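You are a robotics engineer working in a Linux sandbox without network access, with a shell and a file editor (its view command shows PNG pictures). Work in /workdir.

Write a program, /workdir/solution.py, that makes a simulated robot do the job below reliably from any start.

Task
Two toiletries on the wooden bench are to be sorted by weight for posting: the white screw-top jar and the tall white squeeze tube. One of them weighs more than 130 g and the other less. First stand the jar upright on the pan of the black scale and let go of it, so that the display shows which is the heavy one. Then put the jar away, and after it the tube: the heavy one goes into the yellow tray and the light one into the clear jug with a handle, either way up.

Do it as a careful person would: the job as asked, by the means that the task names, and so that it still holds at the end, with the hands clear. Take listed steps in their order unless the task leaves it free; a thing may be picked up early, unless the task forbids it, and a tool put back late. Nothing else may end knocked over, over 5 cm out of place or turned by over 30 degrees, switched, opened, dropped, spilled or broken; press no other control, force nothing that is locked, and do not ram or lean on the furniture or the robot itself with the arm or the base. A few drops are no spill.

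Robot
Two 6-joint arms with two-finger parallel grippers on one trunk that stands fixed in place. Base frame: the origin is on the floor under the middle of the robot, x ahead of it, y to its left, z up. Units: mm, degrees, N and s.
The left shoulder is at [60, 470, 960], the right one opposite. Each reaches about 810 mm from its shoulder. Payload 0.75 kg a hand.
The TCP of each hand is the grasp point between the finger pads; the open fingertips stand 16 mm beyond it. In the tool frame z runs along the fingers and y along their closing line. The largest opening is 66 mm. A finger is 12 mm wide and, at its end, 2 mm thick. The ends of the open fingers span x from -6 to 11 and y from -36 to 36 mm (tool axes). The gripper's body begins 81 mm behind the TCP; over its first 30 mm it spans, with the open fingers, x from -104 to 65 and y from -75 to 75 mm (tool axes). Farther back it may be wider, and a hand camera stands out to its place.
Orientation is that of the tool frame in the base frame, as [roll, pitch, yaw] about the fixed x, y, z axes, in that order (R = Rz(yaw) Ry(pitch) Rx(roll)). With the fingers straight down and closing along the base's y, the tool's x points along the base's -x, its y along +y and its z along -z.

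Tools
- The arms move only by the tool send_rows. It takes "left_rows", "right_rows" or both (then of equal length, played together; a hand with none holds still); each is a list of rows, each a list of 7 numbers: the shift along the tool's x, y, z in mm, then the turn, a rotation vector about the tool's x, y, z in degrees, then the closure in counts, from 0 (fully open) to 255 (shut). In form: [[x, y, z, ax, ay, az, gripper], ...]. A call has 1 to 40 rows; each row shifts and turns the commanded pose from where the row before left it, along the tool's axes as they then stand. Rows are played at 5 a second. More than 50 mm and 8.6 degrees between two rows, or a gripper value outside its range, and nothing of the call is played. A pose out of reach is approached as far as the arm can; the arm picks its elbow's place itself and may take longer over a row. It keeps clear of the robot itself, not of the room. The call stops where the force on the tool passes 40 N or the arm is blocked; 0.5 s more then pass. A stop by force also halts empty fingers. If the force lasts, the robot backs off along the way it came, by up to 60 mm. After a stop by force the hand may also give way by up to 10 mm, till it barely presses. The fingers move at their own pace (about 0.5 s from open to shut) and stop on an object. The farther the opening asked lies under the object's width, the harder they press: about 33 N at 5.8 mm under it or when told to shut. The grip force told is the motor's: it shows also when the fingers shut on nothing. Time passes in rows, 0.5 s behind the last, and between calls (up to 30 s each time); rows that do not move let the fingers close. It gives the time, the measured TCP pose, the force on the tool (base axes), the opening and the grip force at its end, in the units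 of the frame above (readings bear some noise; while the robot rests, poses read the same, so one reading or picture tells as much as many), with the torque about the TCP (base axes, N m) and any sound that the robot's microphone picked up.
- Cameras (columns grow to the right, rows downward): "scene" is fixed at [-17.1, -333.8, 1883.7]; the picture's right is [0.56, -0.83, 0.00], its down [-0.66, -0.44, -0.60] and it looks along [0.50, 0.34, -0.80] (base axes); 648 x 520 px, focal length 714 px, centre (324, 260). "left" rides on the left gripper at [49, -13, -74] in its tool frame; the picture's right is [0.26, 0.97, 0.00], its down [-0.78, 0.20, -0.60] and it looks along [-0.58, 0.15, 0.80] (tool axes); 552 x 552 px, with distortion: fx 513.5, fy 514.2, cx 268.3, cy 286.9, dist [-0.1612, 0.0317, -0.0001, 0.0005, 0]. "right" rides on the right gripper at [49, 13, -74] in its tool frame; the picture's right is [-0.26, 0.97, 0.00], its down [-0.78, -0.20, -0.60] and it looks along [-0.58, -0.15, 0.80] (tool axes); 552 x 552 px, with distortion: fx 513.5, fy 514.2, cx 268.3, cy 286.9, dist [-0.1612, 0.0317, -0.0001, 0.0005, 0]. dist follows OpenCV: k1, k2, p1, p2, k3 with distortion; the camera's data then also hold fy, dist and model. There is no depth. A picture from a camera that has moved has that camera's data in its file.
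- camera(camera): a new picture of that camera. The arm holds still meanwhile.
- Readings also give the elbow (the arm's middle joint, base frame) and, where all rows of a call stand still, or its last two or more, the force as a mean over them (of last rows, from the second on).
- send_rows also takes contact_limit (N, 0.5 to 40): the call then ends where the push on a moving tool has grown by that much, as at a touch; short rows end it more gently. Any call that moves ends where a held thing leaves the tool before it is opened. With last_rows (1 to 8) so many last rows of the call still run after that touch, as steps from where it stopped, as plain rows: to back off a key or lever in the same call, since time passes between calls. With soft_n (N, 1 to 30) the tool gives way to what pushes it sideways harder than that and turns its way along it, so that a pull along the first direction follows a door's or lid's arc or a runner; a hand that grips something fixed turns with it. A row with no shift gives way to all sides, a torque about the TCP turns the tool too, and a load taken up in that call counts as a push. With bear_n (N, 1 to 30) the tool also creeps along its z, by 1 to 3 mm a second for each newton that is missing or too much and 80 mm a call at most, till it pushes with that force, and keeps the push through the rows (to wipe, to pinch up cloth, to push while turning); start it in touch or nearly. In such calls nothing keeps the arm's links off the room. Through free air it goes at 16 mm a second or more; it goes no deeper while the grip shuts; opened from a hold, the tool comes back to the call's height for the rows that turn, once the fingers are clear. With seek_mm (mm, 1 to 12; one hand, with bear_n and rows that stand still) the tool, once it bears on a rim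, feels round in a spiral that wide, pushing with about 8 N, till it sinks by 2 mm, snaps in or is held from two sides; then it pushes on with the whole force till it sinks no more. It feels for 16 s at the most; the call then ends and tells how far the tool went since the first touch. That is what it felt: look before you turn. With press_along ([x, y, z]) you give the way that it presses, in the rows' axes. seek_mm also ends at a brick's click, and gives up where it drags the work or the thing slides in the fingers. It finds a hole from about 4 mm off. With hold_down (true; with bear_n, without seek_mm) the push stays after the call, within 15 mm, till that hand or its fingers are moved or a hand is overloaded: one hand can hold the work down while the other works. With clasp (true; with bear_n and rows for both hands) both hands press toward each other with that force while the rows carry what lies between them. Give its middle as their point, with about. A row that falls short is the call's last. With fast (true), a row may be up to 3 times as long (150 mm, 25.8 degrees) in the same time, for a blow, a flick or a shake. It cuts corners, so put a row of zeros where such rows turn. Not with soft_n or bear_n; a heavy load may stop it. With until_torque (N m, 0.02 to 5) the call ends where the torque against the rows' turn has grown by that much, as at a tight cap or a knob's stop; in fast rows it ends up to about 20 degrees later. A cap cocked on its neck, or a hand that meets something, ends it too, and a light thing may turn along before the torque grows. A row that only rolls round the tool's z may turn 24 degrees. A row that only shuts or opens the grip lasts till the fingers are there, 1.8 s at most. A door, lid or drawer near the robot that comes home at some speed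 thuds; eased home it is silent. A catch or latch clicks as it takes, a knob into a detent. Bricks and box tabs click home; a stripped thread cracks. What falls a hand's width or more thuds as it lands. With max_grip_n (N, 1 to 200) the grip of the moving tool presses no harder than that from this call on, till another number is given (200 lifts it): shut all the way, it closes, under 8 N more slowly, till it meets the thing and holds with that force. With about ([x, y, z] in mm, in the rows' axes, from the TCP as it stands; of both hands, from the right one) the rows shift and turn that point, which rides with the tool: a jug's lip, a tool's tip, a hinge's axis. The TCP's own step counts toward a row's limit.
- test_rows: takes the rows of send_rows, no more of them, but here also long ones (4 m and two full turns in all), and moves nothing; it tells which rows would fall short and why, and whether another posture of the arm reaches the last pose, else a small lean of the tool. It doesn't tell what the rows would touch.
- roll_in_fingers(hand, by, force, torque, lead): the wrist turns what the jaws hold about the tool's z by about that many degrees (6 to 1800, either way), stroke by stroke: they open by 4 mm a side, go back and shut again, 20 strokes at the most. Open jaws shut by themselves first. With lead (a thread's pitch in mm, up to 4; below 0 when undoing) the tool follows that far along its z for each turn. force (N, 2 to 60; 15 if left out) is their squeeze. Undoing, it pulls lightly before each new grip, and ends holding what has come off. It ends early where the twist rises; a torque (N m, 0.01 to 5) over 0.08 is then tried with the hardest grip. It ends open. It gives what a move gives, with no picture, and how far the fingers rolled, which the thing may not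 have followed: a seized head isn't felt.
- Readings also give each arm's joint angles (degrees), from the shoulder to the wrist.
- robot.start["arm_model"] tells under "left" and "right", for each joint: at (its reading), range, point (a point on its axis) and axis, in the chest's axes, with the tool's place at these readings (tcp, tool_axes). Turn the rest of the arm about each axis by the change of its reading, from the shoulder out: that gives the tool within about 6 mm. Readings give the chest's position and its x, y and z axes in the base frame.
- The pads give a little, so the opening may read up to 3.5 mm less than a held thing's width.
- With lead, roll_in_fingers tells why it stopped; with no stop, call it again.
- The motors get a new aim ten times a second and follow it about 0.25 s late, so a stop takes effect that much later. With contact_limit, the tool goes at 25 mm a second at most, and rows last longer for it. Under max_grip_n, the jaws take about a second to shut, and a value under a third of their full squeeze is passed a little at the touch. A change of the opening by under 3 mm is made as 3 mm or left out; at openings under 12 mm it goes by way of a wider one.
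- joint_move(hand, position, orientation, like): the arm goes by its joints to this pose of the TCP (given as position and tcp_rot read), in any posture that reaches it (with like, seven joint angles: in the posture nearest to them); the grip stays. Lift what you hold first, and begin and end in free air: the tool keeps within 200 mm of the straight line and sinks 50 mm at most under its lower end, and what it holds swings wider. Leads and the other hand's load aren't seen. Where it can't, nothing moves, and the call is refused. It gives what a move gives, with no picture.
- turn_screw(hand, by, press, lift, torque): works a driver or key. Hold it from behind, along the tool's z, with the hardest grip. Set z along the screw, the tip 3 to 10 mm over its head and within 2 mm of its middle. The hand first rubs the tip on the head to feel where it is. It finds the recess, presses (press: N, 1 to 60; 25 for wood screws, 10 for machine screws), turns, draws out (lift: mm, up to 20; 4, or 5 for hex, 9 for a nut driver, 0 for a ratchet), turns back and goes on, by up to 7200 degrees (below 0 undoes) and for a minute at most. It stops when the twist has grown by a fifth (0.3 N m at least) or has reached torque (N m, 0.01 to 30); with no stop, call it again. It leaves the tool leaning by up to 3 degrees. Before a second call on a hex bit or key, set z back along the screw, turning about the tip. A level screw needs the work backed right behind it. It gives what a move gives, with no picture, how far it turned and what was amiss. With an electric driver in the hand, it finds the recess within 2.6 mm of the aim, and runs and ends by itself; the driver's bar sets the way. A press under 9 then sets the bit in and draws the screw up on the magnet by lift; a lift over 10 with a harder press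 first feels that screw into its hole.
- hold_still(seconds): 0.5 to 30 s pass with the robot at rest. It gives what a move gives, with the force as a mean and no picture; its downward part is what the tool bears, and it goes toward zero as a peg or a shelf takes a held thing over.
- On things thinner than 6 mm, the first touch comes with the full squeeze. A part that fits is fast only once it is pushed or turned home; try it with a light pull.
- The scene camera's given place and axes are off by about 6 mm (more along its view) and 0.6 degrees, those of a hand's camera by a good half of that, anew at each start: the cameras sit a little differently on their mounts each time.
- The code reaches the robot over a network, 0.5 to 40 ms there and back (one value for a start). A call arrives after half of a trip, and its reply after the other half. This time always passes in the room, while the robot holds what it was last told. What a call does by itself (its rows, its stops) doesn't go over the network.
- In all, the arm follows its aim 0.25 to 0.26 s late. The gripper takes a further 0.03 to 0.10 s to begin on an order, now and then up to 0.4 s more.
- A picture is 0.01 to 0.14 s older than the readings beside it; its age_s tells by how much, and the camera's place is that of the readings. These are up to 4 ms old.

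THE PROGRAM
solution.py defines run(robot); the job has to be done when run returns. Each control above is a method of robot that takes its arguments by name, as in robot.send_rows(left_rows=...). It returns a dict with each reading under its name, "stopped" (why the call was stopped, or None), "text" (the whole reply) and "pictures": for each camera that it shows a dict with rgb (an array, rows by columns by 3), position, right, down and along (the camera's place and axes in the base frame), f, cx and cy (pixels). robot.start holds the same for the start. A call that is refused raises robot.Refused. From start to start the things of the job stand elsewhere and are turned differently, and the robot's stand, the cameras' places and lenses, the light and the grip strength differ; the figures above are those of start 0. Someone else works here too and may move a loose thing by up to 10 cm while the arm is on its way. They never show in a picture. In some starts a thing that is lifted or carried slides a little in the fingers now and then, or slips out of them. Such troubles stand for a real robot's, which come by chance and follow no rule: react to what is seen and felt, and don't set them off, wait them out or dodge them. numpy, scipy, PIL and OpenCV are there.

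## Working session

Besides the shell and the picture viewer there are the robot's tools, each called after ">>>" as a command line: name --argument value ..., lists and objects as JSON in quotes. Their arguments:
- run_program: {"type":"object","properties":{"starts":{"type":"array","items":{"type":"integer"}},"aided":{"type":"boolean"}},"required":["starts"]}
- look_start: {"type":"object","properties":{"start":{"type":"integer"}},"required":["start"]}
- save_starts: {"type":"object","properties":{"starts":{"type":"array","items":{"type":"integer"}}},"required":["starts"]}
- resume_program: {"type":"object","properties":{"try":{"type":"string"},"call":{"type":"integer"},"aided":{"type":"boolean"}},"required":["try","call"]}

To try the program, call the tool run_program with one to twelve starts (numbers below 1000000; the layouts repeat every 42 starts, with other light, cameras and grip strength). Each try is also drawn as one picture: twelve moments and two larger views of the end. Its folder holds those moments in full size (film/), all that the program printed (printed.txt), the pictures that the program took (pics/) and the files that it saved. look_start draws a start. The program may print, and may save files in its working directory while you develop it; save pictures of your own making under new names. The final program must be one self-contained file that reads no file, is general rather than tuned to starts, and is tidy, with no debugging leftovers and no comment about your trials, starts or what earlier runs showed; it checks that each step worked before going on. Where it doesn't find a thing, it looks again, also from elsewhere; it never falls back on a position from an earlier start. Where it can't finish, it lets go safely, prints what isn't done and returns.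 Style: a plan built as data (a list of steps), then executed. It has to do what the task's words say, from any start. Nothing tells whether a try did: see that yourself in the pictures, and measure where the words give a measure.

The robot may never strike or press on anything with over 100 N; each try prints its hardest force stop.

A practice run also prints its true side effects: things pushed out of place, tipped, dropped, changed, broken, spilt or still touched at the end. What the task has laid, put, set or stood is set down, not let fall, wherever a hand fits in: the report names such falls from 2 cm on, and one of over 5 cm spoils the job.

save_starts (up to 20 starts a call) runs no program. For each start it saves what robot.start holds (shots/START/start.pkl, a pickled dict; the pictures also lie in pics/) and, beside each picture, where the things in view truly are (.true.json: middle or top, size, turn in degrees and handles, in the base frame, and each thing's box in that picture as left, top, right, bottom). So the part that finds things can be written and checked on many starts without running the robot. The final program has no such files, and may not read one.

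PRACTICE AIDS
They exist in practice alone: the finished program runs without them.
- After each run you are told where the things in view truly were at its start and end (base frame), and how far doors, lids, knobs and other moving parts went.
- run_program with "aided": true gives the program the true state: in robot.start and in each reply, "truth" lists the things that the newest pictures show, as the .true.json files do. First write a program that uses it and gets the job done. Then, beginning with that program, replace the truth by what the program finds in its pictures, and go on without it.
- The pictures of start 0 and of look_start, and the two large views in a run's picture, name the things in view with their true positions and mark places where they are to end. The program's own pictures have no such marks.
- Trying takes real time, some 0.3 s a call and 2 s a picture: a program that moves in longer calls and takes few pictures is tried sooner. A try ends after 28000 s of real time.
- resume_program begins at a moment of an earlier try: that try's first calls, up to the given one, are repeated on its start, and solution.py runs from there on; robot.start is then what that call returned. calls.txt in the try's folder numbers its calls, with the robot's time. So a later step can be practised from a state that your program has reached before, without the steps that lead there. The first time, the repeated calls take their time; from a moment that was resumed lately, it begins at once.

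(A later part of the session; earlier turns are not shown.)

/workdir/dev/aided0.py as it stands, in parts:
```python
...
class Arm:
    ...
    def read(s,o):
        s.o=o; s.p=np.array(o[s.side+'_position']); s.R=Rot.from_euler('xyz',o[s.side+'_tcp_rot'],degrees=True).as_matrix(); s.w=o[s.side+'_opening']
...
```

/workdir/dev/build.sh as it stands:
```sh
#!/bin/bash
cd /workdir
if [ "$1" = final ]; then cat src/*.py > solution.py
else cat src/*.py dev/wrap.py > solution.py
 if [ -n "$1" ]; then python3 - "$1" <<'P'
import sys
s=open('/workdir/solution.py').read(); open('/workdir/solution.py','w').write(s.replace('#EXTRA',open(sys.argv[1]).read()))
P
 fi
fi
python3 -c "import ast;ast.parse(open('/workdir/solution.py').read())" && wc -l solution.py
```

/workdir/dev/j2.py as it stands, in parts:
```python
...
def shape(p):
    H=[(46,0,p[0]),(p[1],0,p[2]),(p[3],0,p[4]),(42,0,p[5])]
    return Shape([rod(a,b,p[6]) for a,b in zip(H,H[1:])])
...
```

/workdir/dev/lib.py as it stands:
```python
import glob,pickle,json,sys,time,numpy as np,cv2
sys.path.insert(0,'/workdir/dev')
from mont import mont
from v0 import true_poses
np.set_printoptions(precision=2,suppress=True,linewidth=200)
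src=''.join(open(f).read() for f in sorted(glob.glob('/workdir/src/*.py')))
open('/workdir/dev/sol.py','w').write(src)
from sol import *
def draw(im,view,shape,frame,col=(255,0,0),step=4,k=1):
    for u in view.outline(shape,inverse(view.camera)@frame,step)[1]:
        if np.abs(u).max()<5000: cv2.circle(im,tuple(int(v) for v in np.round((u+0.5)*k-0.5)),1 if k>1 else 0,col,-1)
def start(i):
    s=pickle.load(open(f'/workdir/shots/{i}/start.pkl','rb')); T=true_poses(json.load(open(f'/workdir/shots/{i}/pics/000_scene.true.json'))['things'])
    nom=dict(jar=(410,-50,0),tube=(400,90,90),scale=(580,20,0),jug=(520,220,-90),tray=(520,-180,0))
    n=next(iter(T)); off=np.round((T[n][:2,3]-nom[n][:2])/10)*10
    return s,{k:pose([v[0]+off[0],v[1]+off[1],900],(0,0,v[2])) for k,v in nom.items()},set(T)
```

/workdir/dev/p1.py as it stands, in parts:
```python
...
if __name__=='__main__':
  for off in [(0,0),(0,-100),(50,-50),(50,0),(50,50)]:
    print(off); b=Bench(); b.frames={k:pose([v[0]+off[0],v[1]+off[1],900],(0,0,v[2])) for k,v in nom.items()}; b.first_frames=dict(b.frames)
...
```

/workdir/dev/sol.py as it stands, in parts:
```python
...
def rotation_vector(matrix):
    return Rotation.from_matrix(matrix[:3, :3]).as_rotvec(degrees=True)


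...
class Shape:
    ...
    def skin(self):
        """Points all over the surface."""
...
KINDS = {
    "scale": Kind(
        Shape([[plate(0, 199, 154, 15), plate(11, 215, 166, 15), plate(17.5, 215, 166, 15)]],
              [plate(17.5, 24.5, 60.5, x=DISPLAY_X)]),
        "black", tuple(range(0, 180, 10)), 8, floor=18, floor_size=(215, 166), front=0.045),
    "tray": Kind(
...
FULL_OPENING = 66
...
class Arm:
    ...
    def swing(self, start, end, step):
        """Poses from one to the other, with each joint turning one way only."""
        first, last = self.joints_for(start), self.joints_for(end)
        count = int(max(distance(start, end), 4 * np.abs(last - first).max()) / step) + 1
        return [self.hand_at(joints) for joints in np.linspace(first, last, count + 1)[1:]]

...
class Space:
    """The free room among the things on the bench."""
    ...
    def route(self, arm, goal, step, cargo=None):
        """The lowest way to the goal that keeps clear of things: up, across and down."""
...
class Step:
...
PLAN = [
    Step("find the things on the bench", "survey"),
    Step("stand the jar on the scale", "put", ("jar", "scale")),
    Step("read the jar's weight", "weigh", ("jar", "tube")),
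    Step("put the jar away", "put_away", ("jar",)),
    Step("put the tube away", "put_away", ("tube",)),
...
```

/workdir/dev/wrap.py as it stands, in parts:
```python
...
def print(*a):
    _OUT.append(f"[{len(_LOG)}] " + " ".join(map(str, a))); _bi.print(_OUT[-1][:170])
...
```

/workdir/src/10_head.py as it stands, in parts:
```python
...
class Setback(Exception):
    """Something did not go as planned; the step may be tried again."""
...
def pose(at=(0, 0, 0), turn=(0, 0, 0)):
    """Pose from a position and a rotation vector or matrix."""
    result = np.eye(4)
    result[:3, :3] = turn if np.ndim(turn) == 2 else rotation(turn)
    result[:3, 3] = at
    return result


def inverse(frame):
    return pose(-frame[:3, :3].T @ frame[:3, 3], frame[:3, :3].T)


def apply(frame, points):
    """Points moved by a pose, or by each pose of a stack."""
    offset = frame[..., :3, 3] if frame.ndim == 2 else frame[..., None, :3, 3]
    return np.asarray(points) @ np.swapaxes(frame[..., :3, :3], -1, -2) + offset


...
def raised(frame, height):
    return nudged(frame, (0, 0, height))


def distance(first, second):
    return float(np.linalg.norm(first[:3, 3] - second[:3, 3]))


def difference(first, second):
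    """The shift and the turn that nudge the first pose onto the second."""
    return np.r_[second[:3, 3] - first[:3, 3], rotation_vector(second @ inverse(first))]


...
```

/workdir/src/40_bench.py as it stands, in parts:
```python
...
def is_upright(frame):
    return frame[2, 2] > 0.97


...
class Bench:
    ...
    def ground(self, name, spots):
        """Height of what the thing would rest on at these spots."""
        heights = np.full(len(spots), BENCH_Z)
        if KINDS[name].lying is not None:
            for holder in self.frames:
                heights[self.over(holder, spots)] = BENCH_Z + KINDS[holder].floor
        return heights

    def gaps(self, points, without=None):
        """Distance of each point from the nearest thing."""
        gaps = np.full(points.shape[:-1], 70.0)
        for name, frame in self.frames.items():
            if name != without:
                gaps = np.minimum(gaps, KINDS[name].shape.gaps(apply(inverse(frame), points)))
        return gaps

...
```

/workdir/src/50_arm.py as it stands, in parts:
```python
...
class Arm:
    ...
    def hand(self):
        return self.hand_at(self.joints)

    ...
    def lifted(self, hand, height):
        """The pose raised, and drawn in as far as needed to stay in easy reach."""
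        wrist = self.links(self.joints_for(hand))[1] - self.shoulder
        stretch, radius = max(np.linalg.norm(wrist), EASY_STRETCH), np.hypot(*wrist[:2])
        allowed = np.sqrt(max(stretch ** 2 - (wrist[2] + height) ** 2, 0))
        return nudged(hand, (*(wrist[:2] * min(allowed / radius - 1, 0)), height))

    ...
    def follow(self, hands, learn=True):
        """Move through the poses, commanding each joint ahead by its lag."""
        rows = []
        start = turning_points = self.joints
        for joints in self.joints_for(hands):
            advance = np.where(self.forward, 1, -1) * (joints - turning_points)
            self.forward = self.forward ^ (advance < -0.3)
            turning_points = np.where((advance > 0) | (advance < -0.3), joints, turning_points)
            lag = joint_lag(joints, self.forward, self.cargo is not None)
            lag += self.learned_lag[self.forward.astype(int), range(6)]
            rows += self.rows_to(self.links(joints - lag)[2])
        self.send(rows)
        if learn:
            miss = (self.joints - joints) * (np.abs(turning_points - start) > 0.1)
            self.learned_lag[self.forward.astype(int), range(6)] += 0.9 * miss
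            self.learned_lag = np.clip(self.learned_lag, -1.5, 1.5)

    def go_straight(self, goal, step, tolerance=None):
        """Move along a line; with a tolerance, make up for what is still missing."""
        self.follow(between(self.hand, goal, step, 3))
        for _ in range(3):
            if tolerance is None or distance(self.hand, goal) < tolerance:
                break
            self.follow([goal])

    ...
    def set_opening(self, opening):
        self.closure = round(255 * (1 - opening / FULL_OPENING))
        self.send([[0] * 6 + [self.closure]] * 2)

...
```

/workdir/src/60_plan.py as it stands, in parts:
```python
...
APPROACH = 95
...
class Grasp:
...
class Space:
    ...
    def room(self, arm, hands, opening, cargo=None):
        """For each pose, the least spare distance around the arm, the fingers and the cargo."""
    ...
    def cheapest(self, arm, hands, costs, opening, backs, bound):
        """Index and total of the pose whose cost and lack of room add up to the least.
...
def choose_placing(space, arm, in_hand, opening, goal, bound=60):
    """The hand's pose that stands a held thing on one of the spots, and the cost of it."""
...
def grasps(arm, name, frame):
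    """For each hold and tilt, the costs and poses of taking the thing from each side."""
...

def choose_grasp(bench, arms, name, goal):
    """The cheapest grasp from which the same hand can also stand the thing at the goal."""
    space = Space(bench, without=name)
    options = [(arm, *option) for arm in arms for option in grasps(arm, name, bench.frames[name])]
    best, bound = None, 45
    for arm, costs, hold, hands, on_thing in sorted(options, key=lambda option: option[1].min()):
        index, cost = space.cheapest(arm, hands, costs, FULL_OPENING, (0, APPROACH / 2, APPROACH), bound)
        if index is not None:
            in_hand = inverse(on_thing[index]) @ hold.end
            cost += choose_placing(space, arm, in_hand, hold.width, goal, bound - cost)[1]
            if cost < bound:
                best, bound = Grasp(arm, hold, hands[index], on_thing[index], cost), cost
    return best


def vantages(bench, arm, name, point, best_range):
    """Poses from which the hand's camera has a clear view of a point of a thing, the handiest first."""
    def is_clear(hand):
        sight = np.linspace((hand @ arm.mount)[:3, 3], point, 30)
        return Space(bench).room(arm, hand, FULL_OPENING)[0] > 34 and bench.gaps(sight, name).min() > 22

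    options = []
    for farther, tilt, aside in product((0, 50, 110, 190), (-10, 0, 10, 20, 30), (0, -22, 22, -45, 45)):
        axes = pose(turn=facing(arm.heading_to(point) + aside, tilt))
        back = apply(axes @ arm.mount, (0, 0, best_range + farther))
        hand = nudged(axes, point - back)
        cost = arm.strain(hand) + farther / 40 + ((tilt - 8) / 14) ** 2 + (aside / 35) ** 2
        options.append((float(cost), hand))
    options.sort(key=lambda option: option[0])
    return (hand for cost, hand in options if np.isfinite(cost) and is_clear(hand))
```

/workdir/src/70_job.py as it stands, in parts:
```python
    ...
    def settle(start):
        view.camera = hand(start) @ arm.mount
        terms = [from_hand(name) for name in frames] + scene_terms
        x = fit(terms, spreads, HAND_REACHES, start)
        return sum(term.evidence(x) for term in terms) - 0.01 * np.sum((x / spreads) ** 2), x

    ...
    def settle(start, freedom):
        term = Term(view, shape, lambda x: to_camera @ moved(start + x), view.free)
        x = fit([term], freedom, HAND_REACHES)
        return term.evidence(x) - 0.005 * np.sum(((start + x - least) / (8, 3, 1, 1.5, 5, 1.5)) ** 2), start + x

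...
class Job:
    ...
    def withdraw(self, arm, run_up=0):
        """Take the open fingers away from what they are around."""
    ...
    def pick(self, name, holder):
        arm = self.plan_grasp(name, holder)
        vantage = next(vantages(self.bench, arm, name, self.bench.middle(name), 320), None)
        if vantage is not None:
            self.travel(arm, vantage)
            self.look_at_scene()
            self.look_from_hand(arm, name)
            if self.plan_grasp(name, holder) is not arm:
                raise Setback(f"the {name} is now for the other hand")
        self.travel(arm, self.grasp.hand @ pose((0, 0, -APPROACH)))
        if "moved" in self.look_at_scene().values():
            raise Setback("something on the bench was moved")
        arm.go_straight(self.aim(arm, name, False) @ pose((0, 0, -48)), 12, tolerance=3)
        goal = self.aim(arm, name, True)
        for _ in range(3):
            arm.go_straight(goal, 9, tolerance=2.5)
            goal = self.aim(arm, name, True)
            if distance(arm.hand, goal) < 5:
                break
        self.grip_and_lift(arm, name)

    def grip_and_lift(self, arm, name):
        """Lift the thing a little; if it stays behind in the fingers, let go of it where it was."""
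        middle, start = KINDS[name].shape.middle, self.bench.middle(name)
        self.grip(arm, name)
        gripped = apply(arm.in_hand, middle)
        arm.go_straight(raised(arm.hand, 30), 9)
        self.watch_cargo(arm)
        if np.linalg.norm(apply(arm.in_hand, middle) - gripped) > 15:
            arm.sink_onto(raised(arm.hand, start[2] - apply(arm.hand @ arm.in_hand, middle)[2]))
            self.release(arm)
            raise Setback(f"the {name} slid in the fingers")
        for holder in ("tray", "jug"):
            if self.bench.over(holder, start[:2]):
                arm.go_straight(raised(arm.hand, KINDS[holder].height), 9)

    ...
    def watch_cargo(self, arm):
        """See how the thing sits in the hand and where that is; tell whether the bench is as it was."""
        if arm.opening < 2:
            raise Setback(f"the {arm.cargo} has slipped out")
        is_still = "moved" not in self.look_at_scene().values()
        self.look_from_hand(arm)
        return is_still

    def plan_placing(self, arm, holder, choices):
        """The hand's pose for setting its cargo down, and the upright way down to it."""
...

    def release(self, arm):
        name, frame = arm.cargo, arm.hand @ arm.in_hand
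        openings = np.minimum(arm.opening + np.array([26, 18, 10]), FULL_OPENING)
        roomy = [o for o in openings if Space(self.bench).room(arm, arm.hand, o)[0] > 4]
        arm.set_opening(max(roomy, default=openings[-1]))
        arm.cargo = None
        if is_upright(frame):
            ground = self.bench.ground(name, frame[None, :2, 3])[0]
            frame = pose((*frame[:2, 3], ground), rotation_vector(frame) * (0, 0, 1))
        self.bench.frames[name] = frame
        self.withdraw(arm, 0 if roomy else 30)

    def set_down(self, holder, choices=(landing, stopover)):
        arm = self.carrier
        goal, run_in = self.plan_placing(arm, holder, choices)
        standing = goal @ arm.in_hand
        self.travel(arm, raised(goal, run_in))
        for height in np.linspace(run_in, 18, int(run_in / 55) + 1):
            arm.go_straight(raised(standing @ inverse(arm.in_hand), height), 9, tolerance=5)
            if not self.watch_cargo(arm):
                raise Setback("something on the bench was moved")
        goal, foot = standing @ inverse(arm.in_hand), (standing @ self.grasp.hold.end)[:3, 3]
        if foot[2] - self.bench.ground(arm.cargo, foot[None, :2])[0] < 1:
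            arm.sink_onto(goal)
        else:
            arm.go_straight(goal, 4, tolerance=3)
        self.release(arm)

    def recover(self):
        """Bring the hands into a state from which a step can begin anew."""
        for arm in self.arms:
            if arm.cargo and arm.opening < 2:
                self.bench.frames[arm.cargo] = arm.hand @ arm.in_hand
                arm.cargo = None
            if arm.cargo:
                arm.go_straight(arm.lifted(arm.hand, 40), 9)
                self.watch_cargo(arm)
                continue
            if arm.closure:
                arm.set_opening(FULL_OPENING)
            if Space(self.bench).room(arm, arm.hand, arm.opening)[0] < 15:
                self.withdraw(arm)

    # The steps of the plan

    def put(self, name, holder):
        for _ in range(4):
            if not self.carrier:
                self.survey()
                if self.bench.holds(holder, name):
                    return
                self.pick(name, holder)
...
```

```bash
cd /workdir; python3 - <<'P'
p='src/10_head.py'; s=open(p).read()
s=s.replace('''def difference(first, second):''','''def miss(hand, goal):
    """Distance from the goal, counting most along the line on which the fingers close."""
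    return float(np.linalg.norm(apply(inverse(goal), hand[:3, 3]) * (0.6, 1, 0.6)))


def difference(first, second):''')
open(p,'w').write(s)
p='src/50_arm.py'; s=open(p).read()
s=s.replace("if tolerance is None or distance(self.hand, goal) < tolerance:","if tolerance is None or miss(self.hand, goal) < tolerance:")
s=s.replace('''            miss = (self.joints - joints) * (np.abs(turning_points - start) > 0.1)
            self.learned_lag[self.forward.astype(int), range(6)] += 0.9 * miss
''','''            error = (self.joints - joints) * (np.abs(turning_points - start) > 0.1)
            self.learned_lag[self.forward.astype(int), range(6)] += 0.9 * error
''')
open(p,'w').write(s)
p='src/70_job.py'; s=open(p).read()
s=s.replace("if distance(arm.hand, goal) < 5:","if miss(arm.hand, goal) < 4:")
s=s.replace("arm.go_straight(raised(arm.hand, 30), 9)","arm.go_straight(arm.lifted(arm.hand, 30), 9)")
s=s.replace("9, tolerance=5)","9, tolerance=4)")
open(p,'w').write(s)
P
cat > dev/x2.py <<'P'
# drop test: the thing is let fall on its side once, in the middle of a carry
_set_down = Job.set_down
_drops = []
def _dropping(self, holder, *a):
    arm = self.carrier
    seed = int(self.robot.start["pictures"]["scene"]["rgb"].astype(int).sum()); rng = np.random.default_rng(seed)
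    which = ("scale", "jug", "tray", "jug")[seed % 4]
    if holder == which and not _drops:
        _drops.append(1)
        goal, run_in = self.plan_placing(arm, holder, (landing, stopover))
        cargo = apply(arm.in_hand, KINDS[arm.cargo].shape.skin[::5])
        way = Space(self.bench).route(arm, raised(goal, run_in), 18, cargo)
        share = rng.uniform(0.15, 0.6)
        arm.follow(way[:int(len(way) * share) + 1])
        roll = rng.choice([-35, 35])
        here = arm.hand
        arm.go_straight(here @ pose(turn=(0, 0, roll)), 9)
        print("DROP", arm.cargo, holder, round(share, 2), roll, (arm.hand @ arm.in_hand)[:3, 3].round())
        arm.set_opening(66); arm.go_straight(arm.lifted(here, 30), 12); arm.set_opening(0)
        raise Setback("test drop")
    return _set_down(self, holder, *a)
Job.set_down = _dropping
P
dev/build.sh /workdir/dev/x2.py
```

```text
1736 solution.py
```

>>> run_program --starts '[19,20,21,22,23,24]' --aided true

```text
start 19: the program ran to its end; ended at 187 s after 144 calls; force stops 0; side effects: none; picture: runs/012_start19/film.png
truly, at the start (base frame, mm): vitamin jar middle [410.0, -100.0, 951.0], turned 90.0 degrees; dosing scale pan top [598.0, -30.0, 918.0], turned -90.0 degrees; pocket finds tray inside top [520.0, -230.0, 904.0], turned -180.0 degrees; hand cream tube middle [400.0, 40.0, 990.0], turned 90.0 degrees; measuring jug middle [520.0, 148.0, 963.0], turned 90.0 degrees; coin middle [340.0, 470.0, 901.0], turned 90.0 degrees; door key middle [340.0, 410.0, 901.0], turned 130.0 degrees; coat button middle [340.0, 540.0, 902.0], turned 90.0 degrees; pocket finds tray middle [520.0, -230.0, 920.0], turned -180.0 degrees; vitamin jar lid middle [410.0, -100.0, 998.0], turned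 90.0 degrees; toothbrush middle [564.0, 682.0, 906.0], turned -158.0 degrees; sorting bench right drawer middle [499.0, 387.0, 781.0], slid to 0.0 (shut 0.0, open 336.0)
truly, at the end (base frame, mm): vitamin jar middle [522.0, -239.0, 955.0], turned 108.0 degrees; dosing scale pan top [598.0, -30.0, 918.0], turned -90.0 degrees; hand cream tube middle [523.0, 173.0, 994.0], turned 132.0 degrees; measuring jug middle [520.0, 148.0, 963.0], turned 90.0 degrees; clothes peg middle [328.0, 849.0, 905.0], turned 101.0 degrees; clothes peg jaw middle [338.0, 849.0, 905.0], turned to -0.0 degrees (shut 0.0, open 20.0); coat button middle [340.0, 540.0, 902.0], turned 90.0 degrees; coin middle [340.0, 470.0, 901.0], turned 90.0 degrees; clothes peg middle [328.0, 949.0, 905.0], turned 95.0 degrees; clothes peg jaw middle [338.0, 949.0, 905.0], turned to -0.0 degrees (shut 0.0, open 20.0); door key middle [340.0, 410.0, 901.0], turned 130.0 degrees; lint roller middle [400.0, 970.0, 926.0], turned 100.0 degrees
truly, parts that move: sorting bench right drawer slides from 0 (shut) to 336 (open) mm: 0 at the start, 0 to 0 on the way, 0 at the end; clothes peg jaw turns from 0 (shut) to 20 (open) degrees: -0 at the start, -0 to -0 on the way, -0 at the end; clothes peg jaw turns from 0 (shut) to 20 (open) degrees: -0 at the start, -0 to -0 on the way, -0 at the end; dosing scale tare button slides from 0 (shut) to 2 (open) mm: -0 at the start, -0 to -0 on the way, -0 at the end; sorting bench far right drawer slides from 0 (shut) to 336 (open) mm: 0 at the start, 0 to 0 on the way, 0 at the end; travel soap case lid turns from 0 (shut) to 120 (open) degrees: -0 at the start, -0 to -0 on the way, -0 at the end; clothes peg jaw turns from 0 (shut) to 20 (open) degrees: -0 at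 the start, -0 to -0 on the way, -0 at the end; mending chest elastic drawer slides from 0 (shut) to 125 (open) mm: 0 at the start, 0 to 0 on the way, 0 at the end
[43] The jar weighs 161 g.
[61] DROP jar tray 0.36 -35 [ 588. -135.  970.]
[64] Setback at 'put the jar away': test drop
[144] Done: the jar is in the tray, the tube is in the jug

start 20: the program ran to its end; ended at 148 s after 102 calls; force stops 0; side effects: none; picture: runs/012_start20/film.png
truly, at the start (base frame, mm): vitamin jar middle [410.0, -50.0, 951.0], turned 90.0 degrees; dosing scale pan top [598.0, 20.0, 918.0], turned -90.0 degrees; pocket finds tray inside top [520.0, -180.0, 904.0], turned -180.0 degrees; hand cream tube middle [400.0, 90.0, 990.0], turned 90.0 degrees; measuring jug middle [520.0, 198.0, 963.0], turned 90.0 degrees; door key middle [340.0, 460.0, 901.0], turned 130.0 degrees; coin middle [340.0, 520.0, 901.0], turned 90.0 degrees; coat button middle [340.0, 590.0, 902.0], turned 90.0 degrees; sorting bench right drawer middle [499.0, 437.0, 781.0], slid to 0.0 (shut 0.0, open 336.0); pocket finds tray middle [520.0, -180.0, 920.0], turned -180.0 degrees; ultraviolet steriliser start button middle [662.0, 390.0, 918.0], slid to -0.0 (shut 0.0, open 3.0); toothbrush middle [564.0, 732.0, 906.0], turned -158.0 degrees
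truly, at the end (base frame, mm): vitamin jar middle [545.0, -178.0, 955.0], turned 44.0 degrees; dosing scale pan top [598.0, 20.0, 918.0], turned -90.0 degrees; pocket finds tray inside top [520.0, -180.0, 904.0], turned -180.0 degrees; hand cream tube middle [454.0, -20.0, 910.0], turned 180.0 degrees; measuring jug middle [520.0, 198.0, 963.0], turned 90.0 degrees; dosing scale tare button middle [494.0, -35.0, 919.0], slid to -0.0 (shut 0.0, open 2.0); dosing scale middle [580.0, 20.0, 909.0], turned -90.0 degrees; vitamin jar lid middle [545.0, -178.0, 1002.0], turned 44.0 degrees
truly, parts that move: sorting bench right drawer slides from 0 (shut) to 336 (open) mm: 0 at the start, 0 to 0 on the way, 0 at the end; ultraviolet steriliser start button slides from 0 (shut) to 3 (open) mm: -0 at the start, -0 to -0 on the way, -0 at the end; clothes peg jaw turns from 0 (shut) to 20 (open) degrees: -0 at the start, -0 to -0 on the way, -0 at the end; clothes peg jaw turns from 0 (shut) to 20 (open) degrees: -0 at the start, -0 to -0 on the way, -0 at the end; clothes peg jaw turns from 0 (shut) to 20 (open) degrees: -0 at the start, -0 to -0 on the way, -0 at the end; dosing scale tare button slides from 0 (shut) to 2 (open) mm: -0 at the start, -0 to -0 on the way, -0 at the end; sorting bench far right drawer slides from 0 (shut) to 336 (open) mm: 0 at the start, 0 to 0 on the way, 0 at the end; travel soap case lid turns from 0 (shut) to 120 (open) degrees: -0 at the start, -0 to -0 on the way, -0 at the end
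[44] The jar weighs 161 g.
[98] DROP tube jug 0.57 35 [ 504.  188. 1077.]
[101] Setback at 'put the tube away': test drop
[102] Setback at 'put the tube away': the left arm finds no free way
[102] Setback at 'put the tube away': the left arm finds no free way
[102] Setback at 'put the tube away': the left arm finds no free way
[102] Setback at 'put the tube away': the left arm finds no free way
[102] Setback at 'put the tube away': the left arm finds no free way
[102] Setback at 'put the tube away': the left arm finds no free way
[102] Setback at 'put the tube away': the left arm finds no free way
[102] Setback at letting go: the left arm finds no free way
[102] Setback at letting go: the left arm finds no free way
[102] Setback at letting go: the left arm finds no free way
[102] Not done: put the tube away; see that both are where they belong

start 21: the program ran to its end; ended at 138 s after 100 calls; force stops 0; side effects: none; picture: runs/012_start21/film.png
truly, at the start (base frame, mm): vitamin jar middle [410.0, -100.0, 951.0], turned 90.0 degrees; dosing scale pan top [598.0, -30.0, 918.0], turned -90.0 degrees; pocket finds tray inside top [520.0, -230.0, 904.0], turned -180.0 degrees; hand cream tube middle [400.0, 40.0, 990.0], turned 90.0 degrees; measuring jug middle [520.0, 148.0, 963.0], turned 90.0 degrees; coin middle [340.0, 470.0, 901.0], turned 90.0 degrees; door key middle [340.0, 410.0, 901.0], turned 130.0 degrees; coat button middle [340.0, 540.0, 902.0], turned 90.0 degrees; pocket finds tray middle [520.0, -230.0, 920.0], turned -180.0 degrees; vitamin jar lid middle [410.0, -100.0, 998.0], turned 90.0 degrees; toothbrush middle [564.0, 682.0, 906.0], turned -158.0 degrees; sorting bench right drawer middle [499.0, 387.0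, 781.0], slid to 0.0 (shut 0.0, open 336.0)
truly, at the end (base frame, mm): vitamin jar middle [542.0, -230.0, 955.0], turned 58.0 degrees; dosing scale pan top [598.0, -30.0, 918.0], turned -90.0 degrees; pocket finds tray inside top [520.0, -230.0, 904.0], turned -180.0 degrees; hand cream tube middle [348.0, -56.0, 910.0], turned -38.0 degrees; measuring jug middle [520.0, 148.0, 963.0], turned 90.0 degrees; dosing scale tare button middle [494.0, -85.0, 919.0], slid to -0.0 (shut 0.0, open 2.0); dosing scale middle [580.0, -30.0, 909.0], turned -90.0 degrees; vitamin jar lid middle [542.0, -230.0, 1002.0], turned 58.0 degrees; door key middle [340.0, 410.0, 901.0], turned 130.0 degrees
truly, parts that move: sorting bench right drawer slides from 0 (shut) to 336 (open) mm: 0 at the start, 0 to 0 on the way, 0 at the end; clothes peg jaw turns from 0 (shut) to 20 (open) degrees: -0 at the start, -0 to -0 on the way, -0 at the end; clothes peg jaw turns from 0 (shut) to 20 (open) degrees: -0 at the start, -0 to -0 on the way, -0 at the end; dosing scale tare button slides from 0 (shut) to 2 (open) mm: -0 at the start, -0 to -0 on the way, -0 at the end; sorting bench far right drawer slides from 0 (shut) to 336 (open) mm: 0 at the start, 0 to 0 on the way, 0 at the end; travel soap case lid turns from 0 (shut) to 120 (open) degrees: -0 at the start, -0 to -0 on the way, -0 at the end; clothes peg jaw turns from 0 (shut) to 20 (open) degrees: -0 at the start, -0 to -0 on the way, -0 at the end; mending chest elastic drawer slides from 0 (shut) to 125 (open) mm: 0 at the start, 0 to 0 on the way, 0 at the end
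[44] The jar weighs 161 g.
[96] DROP tube jug 0.59 35 [ 507.  127. 1078.]
[99] Setback at 'put the tube away': test drop
[100] Setback at 'put the tube away': the left arm finds no free way
[100] Setback at 'put the tube away': the left arm finds no free way
[100] Setback at 'put the tube away': the left arm finds no free way
[100] Setback at 'put the tube away': the left arm finds no free way
[100] Setback at 'put the tube away': the left arm finds no free way
[100] Setback at 'put the tube away': the left arm finds no free way
[100] Setback at 'put the tube away': the left arm finds no free way
[100] Setback at letting go: the left arm finds no free way
[100] Setback at letting go: the left arm finds no free way
[100] Setback at letting go: the left arm finds no free way
[100] Not done: put the tube away; see that both are where they belong

start 22: the program ran to its end; ended at 196 s after 111 calls; force stops 0; side effects: none; picture: runs/012_start22/film.png
truly, at the start (base frame, mm): vitamin jar middle [410.0, -50.0, 951.0], turned 90.0 degrees; dosing scale pan top [598.0, 20.0, 918.0], turned -90.0 degrees; pocket finds tray inside top [520.0, -180.0, 904.0], turned -180.0 degrees; hand cream tube middle [400.0, 90.0, 990.0], turned 90.0 degrees; measuring jug middle [520.0, 198.0, 963.0], turned 90.0 degrees; door key middle [340.0, 460.0, 901.0], turned 130.0 degrees; coin middle [340.0, 520.0, 901.0], turned 90.0 degrees; coat button middle [340.0, 590.0, 902.0], turned 90.0 degrees; sorting bench right drawer middle [499.0, 437.0, 781.0], slid to 0.0 (shut 0.0, open 336.0); ultraviolet steriliser start button middle [662.0, 390.0, 918.0], slid to -0.0 (shut 0.0, open 3.0); pocket finds tray middle [520.0, -180.0, 920.0], turned -180.0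 degrees; toothbrush middle [564.0, 732.0, 906.0], turned -158.0 degrees
truly, at the end (base frame, mm): vitamin jar middle [545.0, -181.0, 955.0], turned 41.0 degrees; dosing scale pan top [598.0, 20.0, 918.0], turned -90.0 degrees; pocket finds tray inside top [520.0, -180.0, 904.0], turned -180.0 degrees; hand cream tube middle [433.0, -11.0, 910.0], turned 18.0 degrees; measuring jug middle [520.0, 198.0, 963.0], turned 90.0 degrees; dosing scale tare button middle [494.0, -35.0, 919.0], slid to -0.0 (shut 0.0, open 2.0); dosing scale middle [580.0, 20.0, 909.0], turned -90.0 degrees; vitamin jar lid middle [545.0, -181.0, 1002.0], turned 41.0 degrees
truly, parts that move: sorting bench right drawer slides from 0 (shut) to 336 (open) mm: 0 at the start, 0 to 0 on the way, 0 at the end; ultraviolet steriliser start button slides from 0 (shut) to 3 (open) mm: -0 at the start, -0 to -0 on the way, -0 at the end; clothes peg jaw turns from 0 (shut) to 20 (open) degrees: -0 at the start, -0 to -0 on the way, -0 at the end; clothes peg jaw turns from 0 (shut) to 20 (open) degrees: -0 at the start, -0 to -0 on the way, -0 at the end; dosing scale tare button slides from 0 (shut) to 2 (open) mm: -0 at the start, -0 to -0 on the way, -0 at the end; clothes peg jaw turns from 0 (shut) to 20 (open) degrees: -0 at the start, -0 to -0 on the way, -0 at the end; sorting bench far right drawer slides from 0 (shut) to 336 (open) mm: 0 at the start, 0 to 0 on the way, 0 at the end; travel soap case lid turns from 0 (shut) to 120 (open) degrees: -0 at the start, -0 to -0 on the way, -0 at the end
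[55] The jar weighs 161 g.
[107] DROP tube jug 0.32 35 [ 439.   92. 1084.]
[110] Setback at 'put the tube away': test drop
[111] Setback at 'put the tube away': the left arm finds no free way
[111] Setback at 'put the tube away': the left arm finds no free way
[111] Setback at 'put the tube away': the left arm finds no free way
[111] Setback at 'put the tube away': the left arm finds no free way
[111] Setback at 'put the tube away': the left arm finds no free way
[111] Setback at 'put the tube away': the left arm finds no free way
[111] Setback at 'put the tube away': the left arm finds no free way
[111] Setback at letting go: the left arm finds no free way
[111] Setback at letting go: the left arm finds no free way
[111] Setback at letting go: the left arm finds no free way
[111] Not done: put the tube away; see that both are where they belong

start 23: the program ran to its end; ended at 177 s after 82 calls; force stops 0; side effects: vitamin jar was dropped, not set down; picture: runs/012_start23/film.png
truly, at the start (base frame, mm): vitamin jar middle [410.0, 0.0, 951.0], turned 90.0 degrees; dosing scale pan top [598.0, 70.0, 918.0], turned -90.0 degrees; pocket finds tray inside top [520.0, -130.0, 904.0], turned -180.0 degrees; hand cream tube middle [400.0, 140.0, 990.0], turned 90.0 degrees; measuring jug middle [520.0, 248.0, 963.0], turned 90.0 degrees; door key middle [340.0, 510.0, 901.0], turned 130.0 degrees; coin middle [340.0, 570.0, 901.0], turned 90.0 degrees; coat button middle [340.0, 640.0, 902.0], turned 90.0 degrees; sorting bench right drawer middle [499.0, 487.0, 781.0], slid to 0.0 (shut 0.0, open 336.0); ultraviolet steriliser start button middle [662.0, 440.0, 918.0], slid to -0.0 (shut 0.0, open 3.0)
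truly, at the end (base frame, mm): dosing scale pan top [598.0, 70.0, 918.0], turned -90.0 degrees; pocket finds tray inside top [520.0, -130.0, 904.0], turned -180.0 degrees; hand cream tube middle [400.0, 140.0, 990.0], turned 90.0 degrees; measuring jug middle [520.0, 248.0, 963.0], turned 90.0 degrees
truly, parts that move: sorting bench right drawer slides from 0 (shut) to 336 (open) mm: 0 at the start, 0 to 0 on the way, 0 at the end; ultraviolet steriliser start button slides from 0 (shut) to 3 (open) mm: -0 at the start, -0 to -0 on the way, -0 at the end; dosing scale tare button slides from 0 (shut) to 2 (open) mm: -0 at the start, -0 to -0 on the way, -0 at the end; sorting bench far right drawer slides from 0 (shut) to 336 (open) mm: 0 at the start, 0 to 0 on the way, 0 at the end; travel soap case lid turns from 0 (shut) to 120 (open) degrees: -0 at the start, -0 to -0 on the way, -0 at the end; mending chest elastic drawer slides from 0 (shut) to 125 (open) mm: 0 at the start, 0 to 0 on the way, 0 at the end; mending chest ribbon drawer slides from 0 (shut) to 125 (open) mm: 0 at the start, 0 to 0 on the way, 0 at the end; mending chest pegs drawer slides from 0 (shut) to 125 (open) mm: 0 at the start, 0 to 0 on the way, 0 at the end
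[27] Setback at 'stand the jar on the scale': the jar slid in the fingers
[46] DROP jar scale 0.46 -35 [ 465.   44. 1091.]
[49] Setback at 'stand the jar on the scale': test drop
[56] Setback at 'stand the jar on the scale': no hand can get at the jar
[60] Setback at 'stand the jar on the scale': no hand can get at the jar
[64] Setback at 'stand the jar on the scale': no hand can get at the jar
[71] Setback at 'stand the jar on the scale': no hand can get at the jar
[75] Setback at 'stand the jar on the scale': no hand can get at the jar
[82] Setback at 'stand the jar on the scale': no hand can get at the jar
[82] Not done: stand the jar on the scale; read the jar's weight; put the jar away; put the tube away; see that both are where they belong

start 24: the program ran to its end; ended at 125 s after 98 calls; force stops 0; side effects: hand cream on the floor; picture: runs/012_start24/film.png
truly, at the start (base frame, mm): vitamin jar middle [410.0, -100.0, 951.0], turned 90.0 degrees; dosing scale pan top [598.0, -30.0, 918.0], turned -90.0 degrees; pocket finds tray inside top [520.0, -230.0, 904.0], turned -180.0 degrees; hand cream tube middle [400.0, 40.0, 990.0], turned 90.0 degrees; measuring jug middle [520.0, 148.0, 963.0], turned 90.0 degrees; coin middle [340.0, 470.0, 901.0], turned 90.0 degrees; door key middle [340.0, 410.0, 901.0], turned 130.0 degrees; coat button middle [340.0, 540.0, 902.0], turned 90.0 degrees; pocket finds tray middle [520.0, -230.0, 920.0], turned -180.0 degrees; vitamin jar lid middle [410.0, -100.0, 998.0], turned 90.0 degrees; toothbrush middle [564.0, 682.0, 906.0], turned -158.0 degrees; sorting bench right drawer middle [499.0, 387.0, 781.0], slid to 0.0 (shut 0.0, open 336.0)
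truly, at the end (base frame, mm): vitamin jar middle [523.0, -230.0, 955.0], turned 63.0 degrees; pocket finds tray inside top [520.0, -230.0, 904.0], turned -180.0 degrees; hand cream tube middle [559.0, 72.0, 10.0], turned -70.0 degrees; measuring jug middle [520.0, 148.0, 963.0], turned 90.0 degrees; dosing scale tare button middle [494.0, -85.0, 919.0], slid to -0.0 (shut 0.0, open 2.0); dosing scale middle [580.0, -30.0, 909.0], turned -90.0 degrees; vitamin jar lid middle [523.0, -230.0, 1002.0], turned 63.0 degrees
truly, parts that move: sorting bench right drawer slides from 0 (shut) to 336 (open) mm: 0 at the start, 0 to 0 on the way, 0 at the end; dosing scale tare button slides from 0 (shut) to 2 (open) mm: -0 at the start, -0 to -0 on the way, -0 at the end; sorting bench far right drawer slides from 0 (shut) to 336 (open) mm: 0 at the start, 0 to 0 on the way, 0 at the end; travel soap case lid turns from 0 (shut) to 120 (open) degrees: -0 at the start, -0 to -0 on the way, -0 at the end; hand vacuum power button slides from 0 (shut) to 2 (open) mm: -0 at the start, -0 to -0 on the way, -0 at the end; mending chest ribbon drawer slides from 0 (shut) to 125 (open) mm: 0 at the start, 0 to 0 on the way, 0 at the end; ultraviolet steriliser start button slides from 0 (shut) to 3 (open) mm: -0 at the start, -0 to -0 on the way, -0 at the end
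[41] The jar weighs 161 g.
[94] DROP tube jug 0.28 -35 [ 343.   14. 1058.]
[97] Setback at 'put the tube away': test drop
[98] Setback at 'put the tube away': the left arm finds no free way
[98] Setback at 'put the tube away': the left arm finds no free way
[98] Setback at 'put the tube away': the left arm finds no free way
[98] Setback at 'put the tube away': the left arm finds no free way
[98] Setback at 'put the tube away': the left arm finds no free way
[98] Setback at 'put the tube away': the left arm finds no free way
[98] Setback at 'put the tube away': the left arm finds no free way
[98] Setback at letting go: the left arm finds no free way
[98] Setback at letting go: the left arm finds no free way
[98] Setback at letting go: the left arm finds no free way
[98] Not done: put the tube away; see that both are where they belong
```

View /workdir/runs/012_start23/film.png

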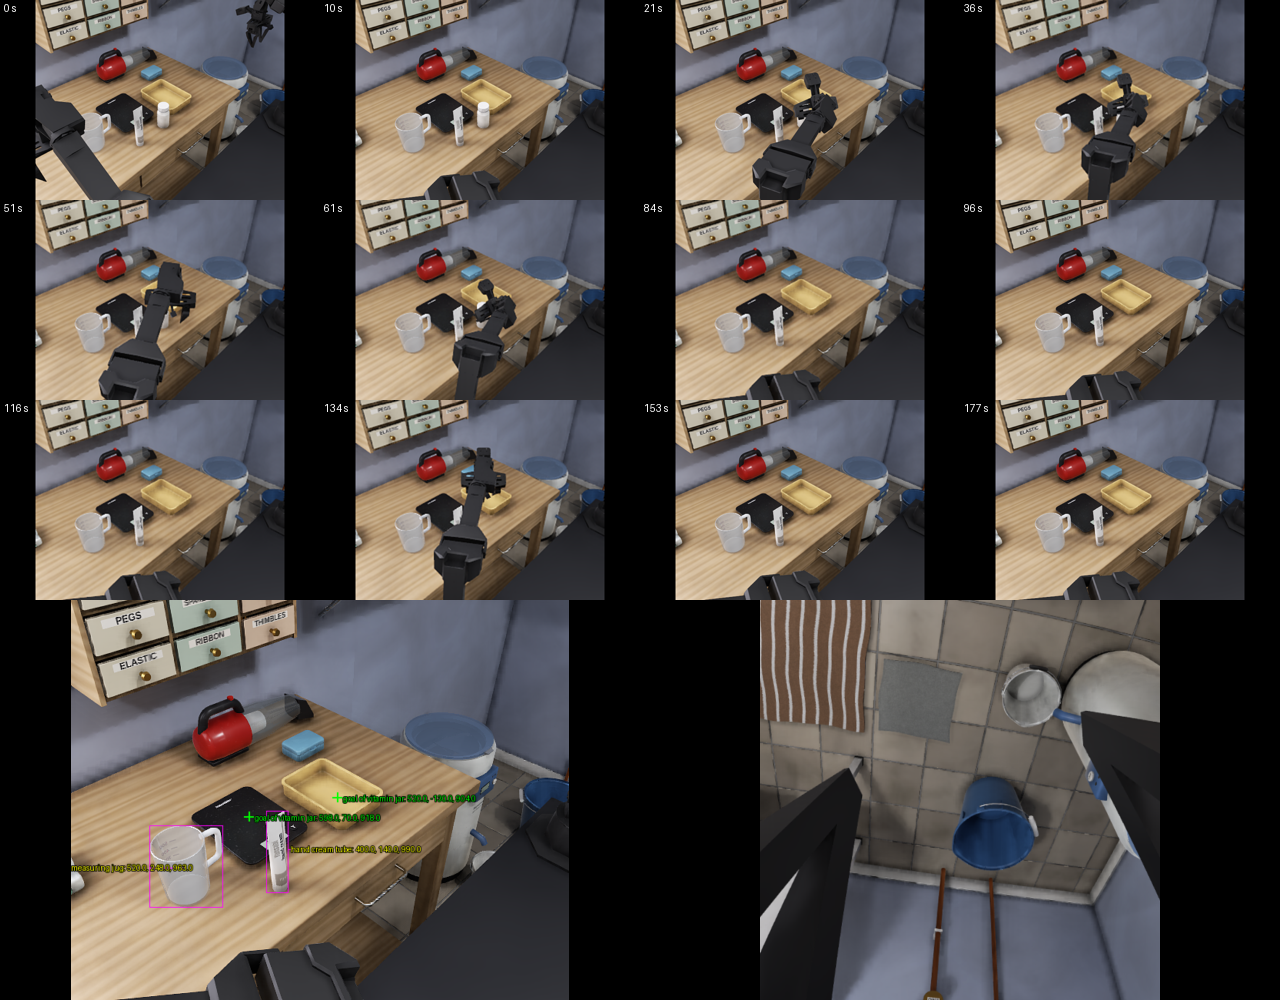

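```bash
cd /workdir/dev; python3 rl.py 012_start23 b 1 60 | cut -c1-150; python3 ev.py 012
```

```text
1 l park/travel/follow 10 t3 [ 160  690 1154] F6 w66.1 
2 r park/travel/follow 10 t5 [ 163 -693 1150] F9 w66.1 
3 scene  
4 scene  
5 l pick/travel/follow 24 t16 [ 291  115 1099] F16 w66.1 
6 scene  
7 left [ 302.  111. 1098.] 
8 l pick/travel/follow 9 t21 [ 362   30 1032] F10 w66.1 
9 scene  
10 left [ 365.   32. 1031.] 
11 l pick/go_straight/follow 4 t23 [390  18 994] F18 w66.1 
12 l pick/go_straight/follow 1 t24 [393  18 996] F19 w66.1 
13 left [393.  18. 995.] 
14 l pick/go_straight/follow 6 t26 [425   6 964] F20 w66.1 
15 l pick/go_straight/follow 1 t26 [426   3 964] F20 w66.1 
16 left [426.   5. 964.] 
17 l pick/grip_and_lift/grip/set_opening 2 t28 [426   3 965] F8 w48.8 
18 l pick/grip_and_lift/go_straight/follow 4 t30 [428   3 999] F11 w40.9 
19 scene  
20 left [428.   4. 998.] tr 42 -0.11 0.41 [28.  2. -0.] 
21 l pick/grip_and_lift/sink_onto/follow 1 t32 [428   5 994] F24 w40.9 
22 l pick/grip_and_lift/sink_onto/follow 1 t32 [428   5 992] F7 w40.9 
23 l pick/grip_and_lift/sink_onto/follow 1 t33 [429   4 992] F10 w40.9 
24 l pick/grip_and_lift/sink_onto/follow 1 t34 [430   3 992] F14 w40.7 
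25 l pick/grip_and_lift/sink_onto 1 t34 [429   3 992] F9 w40.7 
26 l pick/grip_and_lift/release/set_opening 2 t36 [428   3 991] F6 w65.7 
27 l release/withdraw/go_straight/follow 8 t38 [ 367   34 1071] F20 w65.7 
28 l survey/park/travel/follow 33 t45 [ 169  696 1153] F15 w65.7 
29 scene  
30 l pick/travel/follow 23 t51 [ 290  112 1096] F21 w65.7 
31 scene  
32 left [ 289.  113. 1096.] 
33 l pick/travel/follow 10 t55 [ 360   21 1029] F8 w65.7 
34 scene  
35 left [ 360.   23. 1029.] 
36 l pick/go_straight/follow 4 t57 [385   8 996] F20 w65.7 
37 l pick/go_straight/follow 1 t58 [390   9 997] F12 w65.7 
38 left [390.   9. 996.] 
39 l pick/go_straight/follow 6 t60 [424   6 963] F21 w65.7 
40 left [424.   7. 962.] 
41 l pick/grip_and_lift/grip/set_opening 2 t61 [425   5 963] F15 w48.1 
42 l pick/grip_and_lift/go_straight/follow 4 t63 [429   7 993] F11 w48.1 
43 scene  
44 left [429.   7. 992.] tr 0 0.24 0.35 [-0.  1.  1.] 
45 l _dropping/follow 15 t67 [ 466   71 1149] F17 w48.1 
46 l _dropping/go_straight/follow 12 t70 [ 468   69 1148] F24 w48.1 
47 l _dropping/set_opening 2 t71 [ 468   70 1149] F8 w66.1 
48 l _dropping/go_straight/follow 12 t74 [ 451   94 1189] F24 w66.1 
49 l _dropping/set_opening 2 t75 [ 451   94 1189] F21 w0.0 
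50 l set_opening 2 t77 [ 451   94 1189] F19 w66.1 
51 l withdraw/go_straight/follow 9 t79 [ 376  125 1267] F10 w66.1 
52 l survey/park/travel/follow 24 t84 [ 160  699 1155] F16 w66.1 
53 scene  
54 l survey/search_with_hands/travel/follow 18 t89 [ 193  262 1292] F11 w66.1 
55 left [ 192.  261. 1291.] 
56 l search_with_hands/park/travel/follow 18 t94 [ 166  694 1156] F7 w66.1 
57 scene  
58 r survey/search_with_hands/travel/follow 19 t101 [ 458 -253 1108] F17 w66.1 
59 right [ 456. -242. 1114.] 
60 r search_with_hands/park/travel/follow 19 t106 [ 146 -665 1160] F13 w66.1 
012_start19 calls 144 => jar [573 -37 969] t0; => jar [ 585 -140  951] t0; => jar [ 522 -239  955] t0; => tube [523 173 994] t0;
    68:tray moved [-1 -6  0] yaw2 t0
012_start20 calls 102 20:slid6 24:slid4 => jar [562 -15 969] t0; 66:slid6 => jar [ 545 -178  955] t0;
012_start21 calls 100 => jar [577 -29 969] t0; => jar [ 542 -230  955] t0;
012_start22 calls 111 => jar [565  -4 969] t0; => jar [ 545 -181  955] t0;
012_start23 calls 82 20:slid28 => jar [411   3 951] t0; => jar [ 715 -360   25] t90;
012_start24 calls 98 19:slid3 => jar [577 -43 969] t0; => jar [ 523 -230  955] t0;
```

```bash
cd /workdir; python3 - <<'P'
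p='src/60_plan.py'; s=open(p).read()
old=s[s.index('def choose_grasp('):s.index('def vantages(')]
new='''def choose_grasp(bench, arms, name, goal):
    """The cheapest grasp from which the same hand can also stand the thing at the goal."""
    space = Space(bench, without=name)
    options = [(arm, *option) for arm in arms for option in grasps(arm, name, bench.frames[name])]
    best, bound = None, 45
    for arm, costs, hold, hands, on_thing in sorted(options, key=lambda option: option[1].min()):
        index, cost = space.cheapest(arm, hands, costs, FULL_OPENING, (0, APPROACH / 2, APPROACH), bound)
        if index is None:
            continue
        in_hand = inverse(on_thing[index]) @ hold.end
        placing, more = choose_placing(space, arm, in_hand, hold.width, goal, bound - cost)
        if placing is None:
            continue
        # It costs extra if the hand has to climb over something on the way.
        way = arm.swing(*(arm.lifted(end, goal.run_in + 20) for end in (hands[index], placing)), 25)
        cost += more + 8 * (space.room(arm, way, hold.width).min() < 8)
        if cost < bound:
            best, bound = Grasp(arm, hold, hands[index], on_thing[index], cost), cost
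    return best


'''
s=s.replace(old,new); open(p,'w').write(s)

p='src/40_bench.py'; s=open(p).read()
s=s.replace('''    def gaps(self, points, without=None):
        """Distance of each point from the nearest thing."""''','''    def settle(self, name, frame):
        """Note a thing that was let go in this pose as resting on what is below."""
        if is_upright(frame):
            frame = pose(frame[:3, 3], rotation_vector(frame) * (0, 0, 1))
        lowest = apply(frame, KINDS[name].shape.skin)[:, 2].min()
        self.frames[name] = raised(frame, self.ground(name, frame[None, :2, 3])[0] - lowest)

    def gaps(self, points, without=None):
        """Distance of each point from the nearest thing."""''')
open(p,'w').write(s)

p='src/70_job.py'; s=open(p).read()
old=s[s.index('    def release(self, arm):'):s.index('    def set_down(')]
new='''    def release(self, arm):
        openings = np.minimum(arm.opening + np.array([26, 18, 10]), FULL_OPENING)
        roomy = [o for o in openings if Space(self.bench).room(arm, arm.hand, o)[0] > 4]
        arm.set_opening(max(roomy, default=openings[-1]))
        self.bench.settle(arm.cargo, arm.hand @ arm.in_hand)
        arm.cargo = None
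        self.withdraw(arm, 0 if roomy else 30)

'''
s=s.replace(old,new)
old=s[s.index('    def recover(self):'):s.index('    # The steps of the plan')]
new='''    def recover(self):
        """Bring the hands into a state from which a step can begin anew."""
        for arm in self.arms:
            if arm.cargo and arm.opening < 2:
                self.release(arm)
            elif arm.cargo:
                arm.go_straight(arm.lifted(arm.hand, 30), 9)
                self.watch_cargo(arm)
            elif Space(self.bench).room(arm, arm.hand, FULL_OPENING)[0] < 15:
                arm.set_opening(min(arm.opening + 18, FULL_OPENING))
                self.withdraw(arm)
            elif arm.closure:
                arm.set_opening(FULL_OPENING)

'''
s=s.replace(old,new)
open(p,'w').write(s)
P
sed -i 's/for off in \[(0,0),(0,-100),(50,-50),(50,0),(50,50)\]/for off in [(0,0),(0,50),(0,-50),(50,0),(50,50)]/; s/ show(b,.jar.,.jug.);//; s/; show(b,.tube.,.tray.)//' dev/p1.py; cd dev; python3 p1.py
```

```text
(0, 0)
   jar scale right tips 52 tilt 50 cost 4.1 pick [ 93. -26.  13.  30.] room 23 place [49.  4. 31. -5.] hover e 46 room 24 [-18. -24.  18.] 1.0
   jar tray right tips 61 tilt 50 cost 1.7 pick [47.  4. 33. -5.] room 33 place [ 93. -30.  16.  35.] hover e 87 room 20 [0. 0. 4.] 0.2
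   tube jug left tips 126 tilt 40 cost 1.4 pick [ 75. -37.  60.  66.] room 30 place [81. -2. 40.  3.] hover e 51 room 29 [0. 0. 5.] 0.2
(0, 50)
   jar scale right tips 61 tilt 60 cost 7.1 pick [ 64. -66.  63.  99.] room 26 place [ 48.  17.  20. -19.] hover e 45 room 15 [-18. -36.  18.] 2.0
   jar tray right tips 86 tilt 60 cost 4.6 pick [ 45.  14.  24. -16.] room 35 place [ 89. -75.  21.  86.] hover e 83 room 24 [0. 0. 4.] 0.5
   tube jug left tips 126 tilt 35 cost 1.4 pick [ 78. -32.  65.  67.] room 35 place [81.  4. 47. -6.] hover e 50 room 31 [0. 0. 5.] 0.2
(0, -50)
   jar scale right tips 52 tilt 45 cost 1.6 pick [99. -5. 17.  7.] room 25 place [48. -7. 38. 10.] hover e 45 room 35 [ -6. -12.  18.] 0.3
   jar tray right tips 52 tilt 45 cost 0.5 pick [48. -7. 38. 10.] room 35 place [96. -8. 18. 10.] hover e 90 room 20 [0. 0. 4.] 0.1
   tube jug left tips 126 tilt 45 cost 1.5 pick [ 75. -36.  47.  55.] room 25 place [80.  5. 34. -7.] hover e 51 room 25 [0. 0. 5.] 0.2
(50, 0)
   jar scale right tips 61 tilt 60 cost 6.9 pick [ 58. -63.  72. 100.] room 30 place [ 42. -16.  22.  18.] hover e 40 room 20 [-18. -24.  18.] 1.0
   jar tray right tips 86 tilt 65 cost 6.4 pick [ 45. -21.  17.  23.] room 33 place [ 75. -78.  42.  98.] hover e 70 room 26 [20.  0.  4.] 0.3
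   tube jug left tips 126 tilt 45 cost 2.2 pick [ 72. -40.  53.  64.] room 25 place [75. -6. 35.  9.] hover e 44 room 25 [0. 0. 5.] 0.2
(50, 50)
   jar scale right tips 86 tilt 70 cost 11.6 pick [ 60. -77.  61. 102.] room 35 place [ 38. -14.  13.  14.] hover e 36 room 21 [-18. -36.  18.] 2.3
   jar tray right tips 86 tilt 70 cost 13.5 pick [ 35.  48.  22. -51.] room 21 place [ 67. -83.  48. 102.] hover e 62 room 20 [20.  0.  4.] 0.5
   tube jug left tips 126 tilt 45 cost 1.9 pick [ 79. -43.  55.  71.] room 25 place [80.  2. 33. -3.] hover e 51 room 25 [0. 0. 5.] 0.2
```

```bash
cd /workdir; cat > dev/x2.py <<'P'
# drop test: the thing is let fall on its side once, right after the lift
_set_down = Job.set_down
_drops = []
_WHAT = "tube"
def _dropping(self, holder, *a):
    arm = self.carrier
    seed = int(self.robot.start["pictures"]["scene"]["rgb"].astype(int).sum()); rng = np.random.default_rng(seed)
    if arm.cargo == _WHAT and not _drops:
        _drops.append(1)
        here = arm.hand
        az = np.radians(rng.uniform(-130, 130)); ang = 22 if _WHAT == "tube" else 42
        axis = np.array([-np.sin(az), np.cos(az), 0])
        foot = (here @ arm.in_hand)[:3, 3]
        arm.go_straight(pose(foot - (0, 0, 12), ang * axis) @ pose(-foot) @ here, 9)
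        print("DROP", arm.cargo, round(np.degrees(az)))
        arm.set_opening(66); arm.go_straight(arm.lifted(arm.hand @ pose((0, 0, -50)), 30), 25); arm.set_opening(0)
        raise Setback("test drop")
    return _set_down(self, holder, *a)
Job.set_down = _dropping
if _WHAT == "tube": PLAN[1:] = [Step("tube", "put", ("tube", "jug"))]
else: PLAN[2:] = []
P
dev/build.sh /workdir/dev/x2.py
```

```text
1743 solution.py
```

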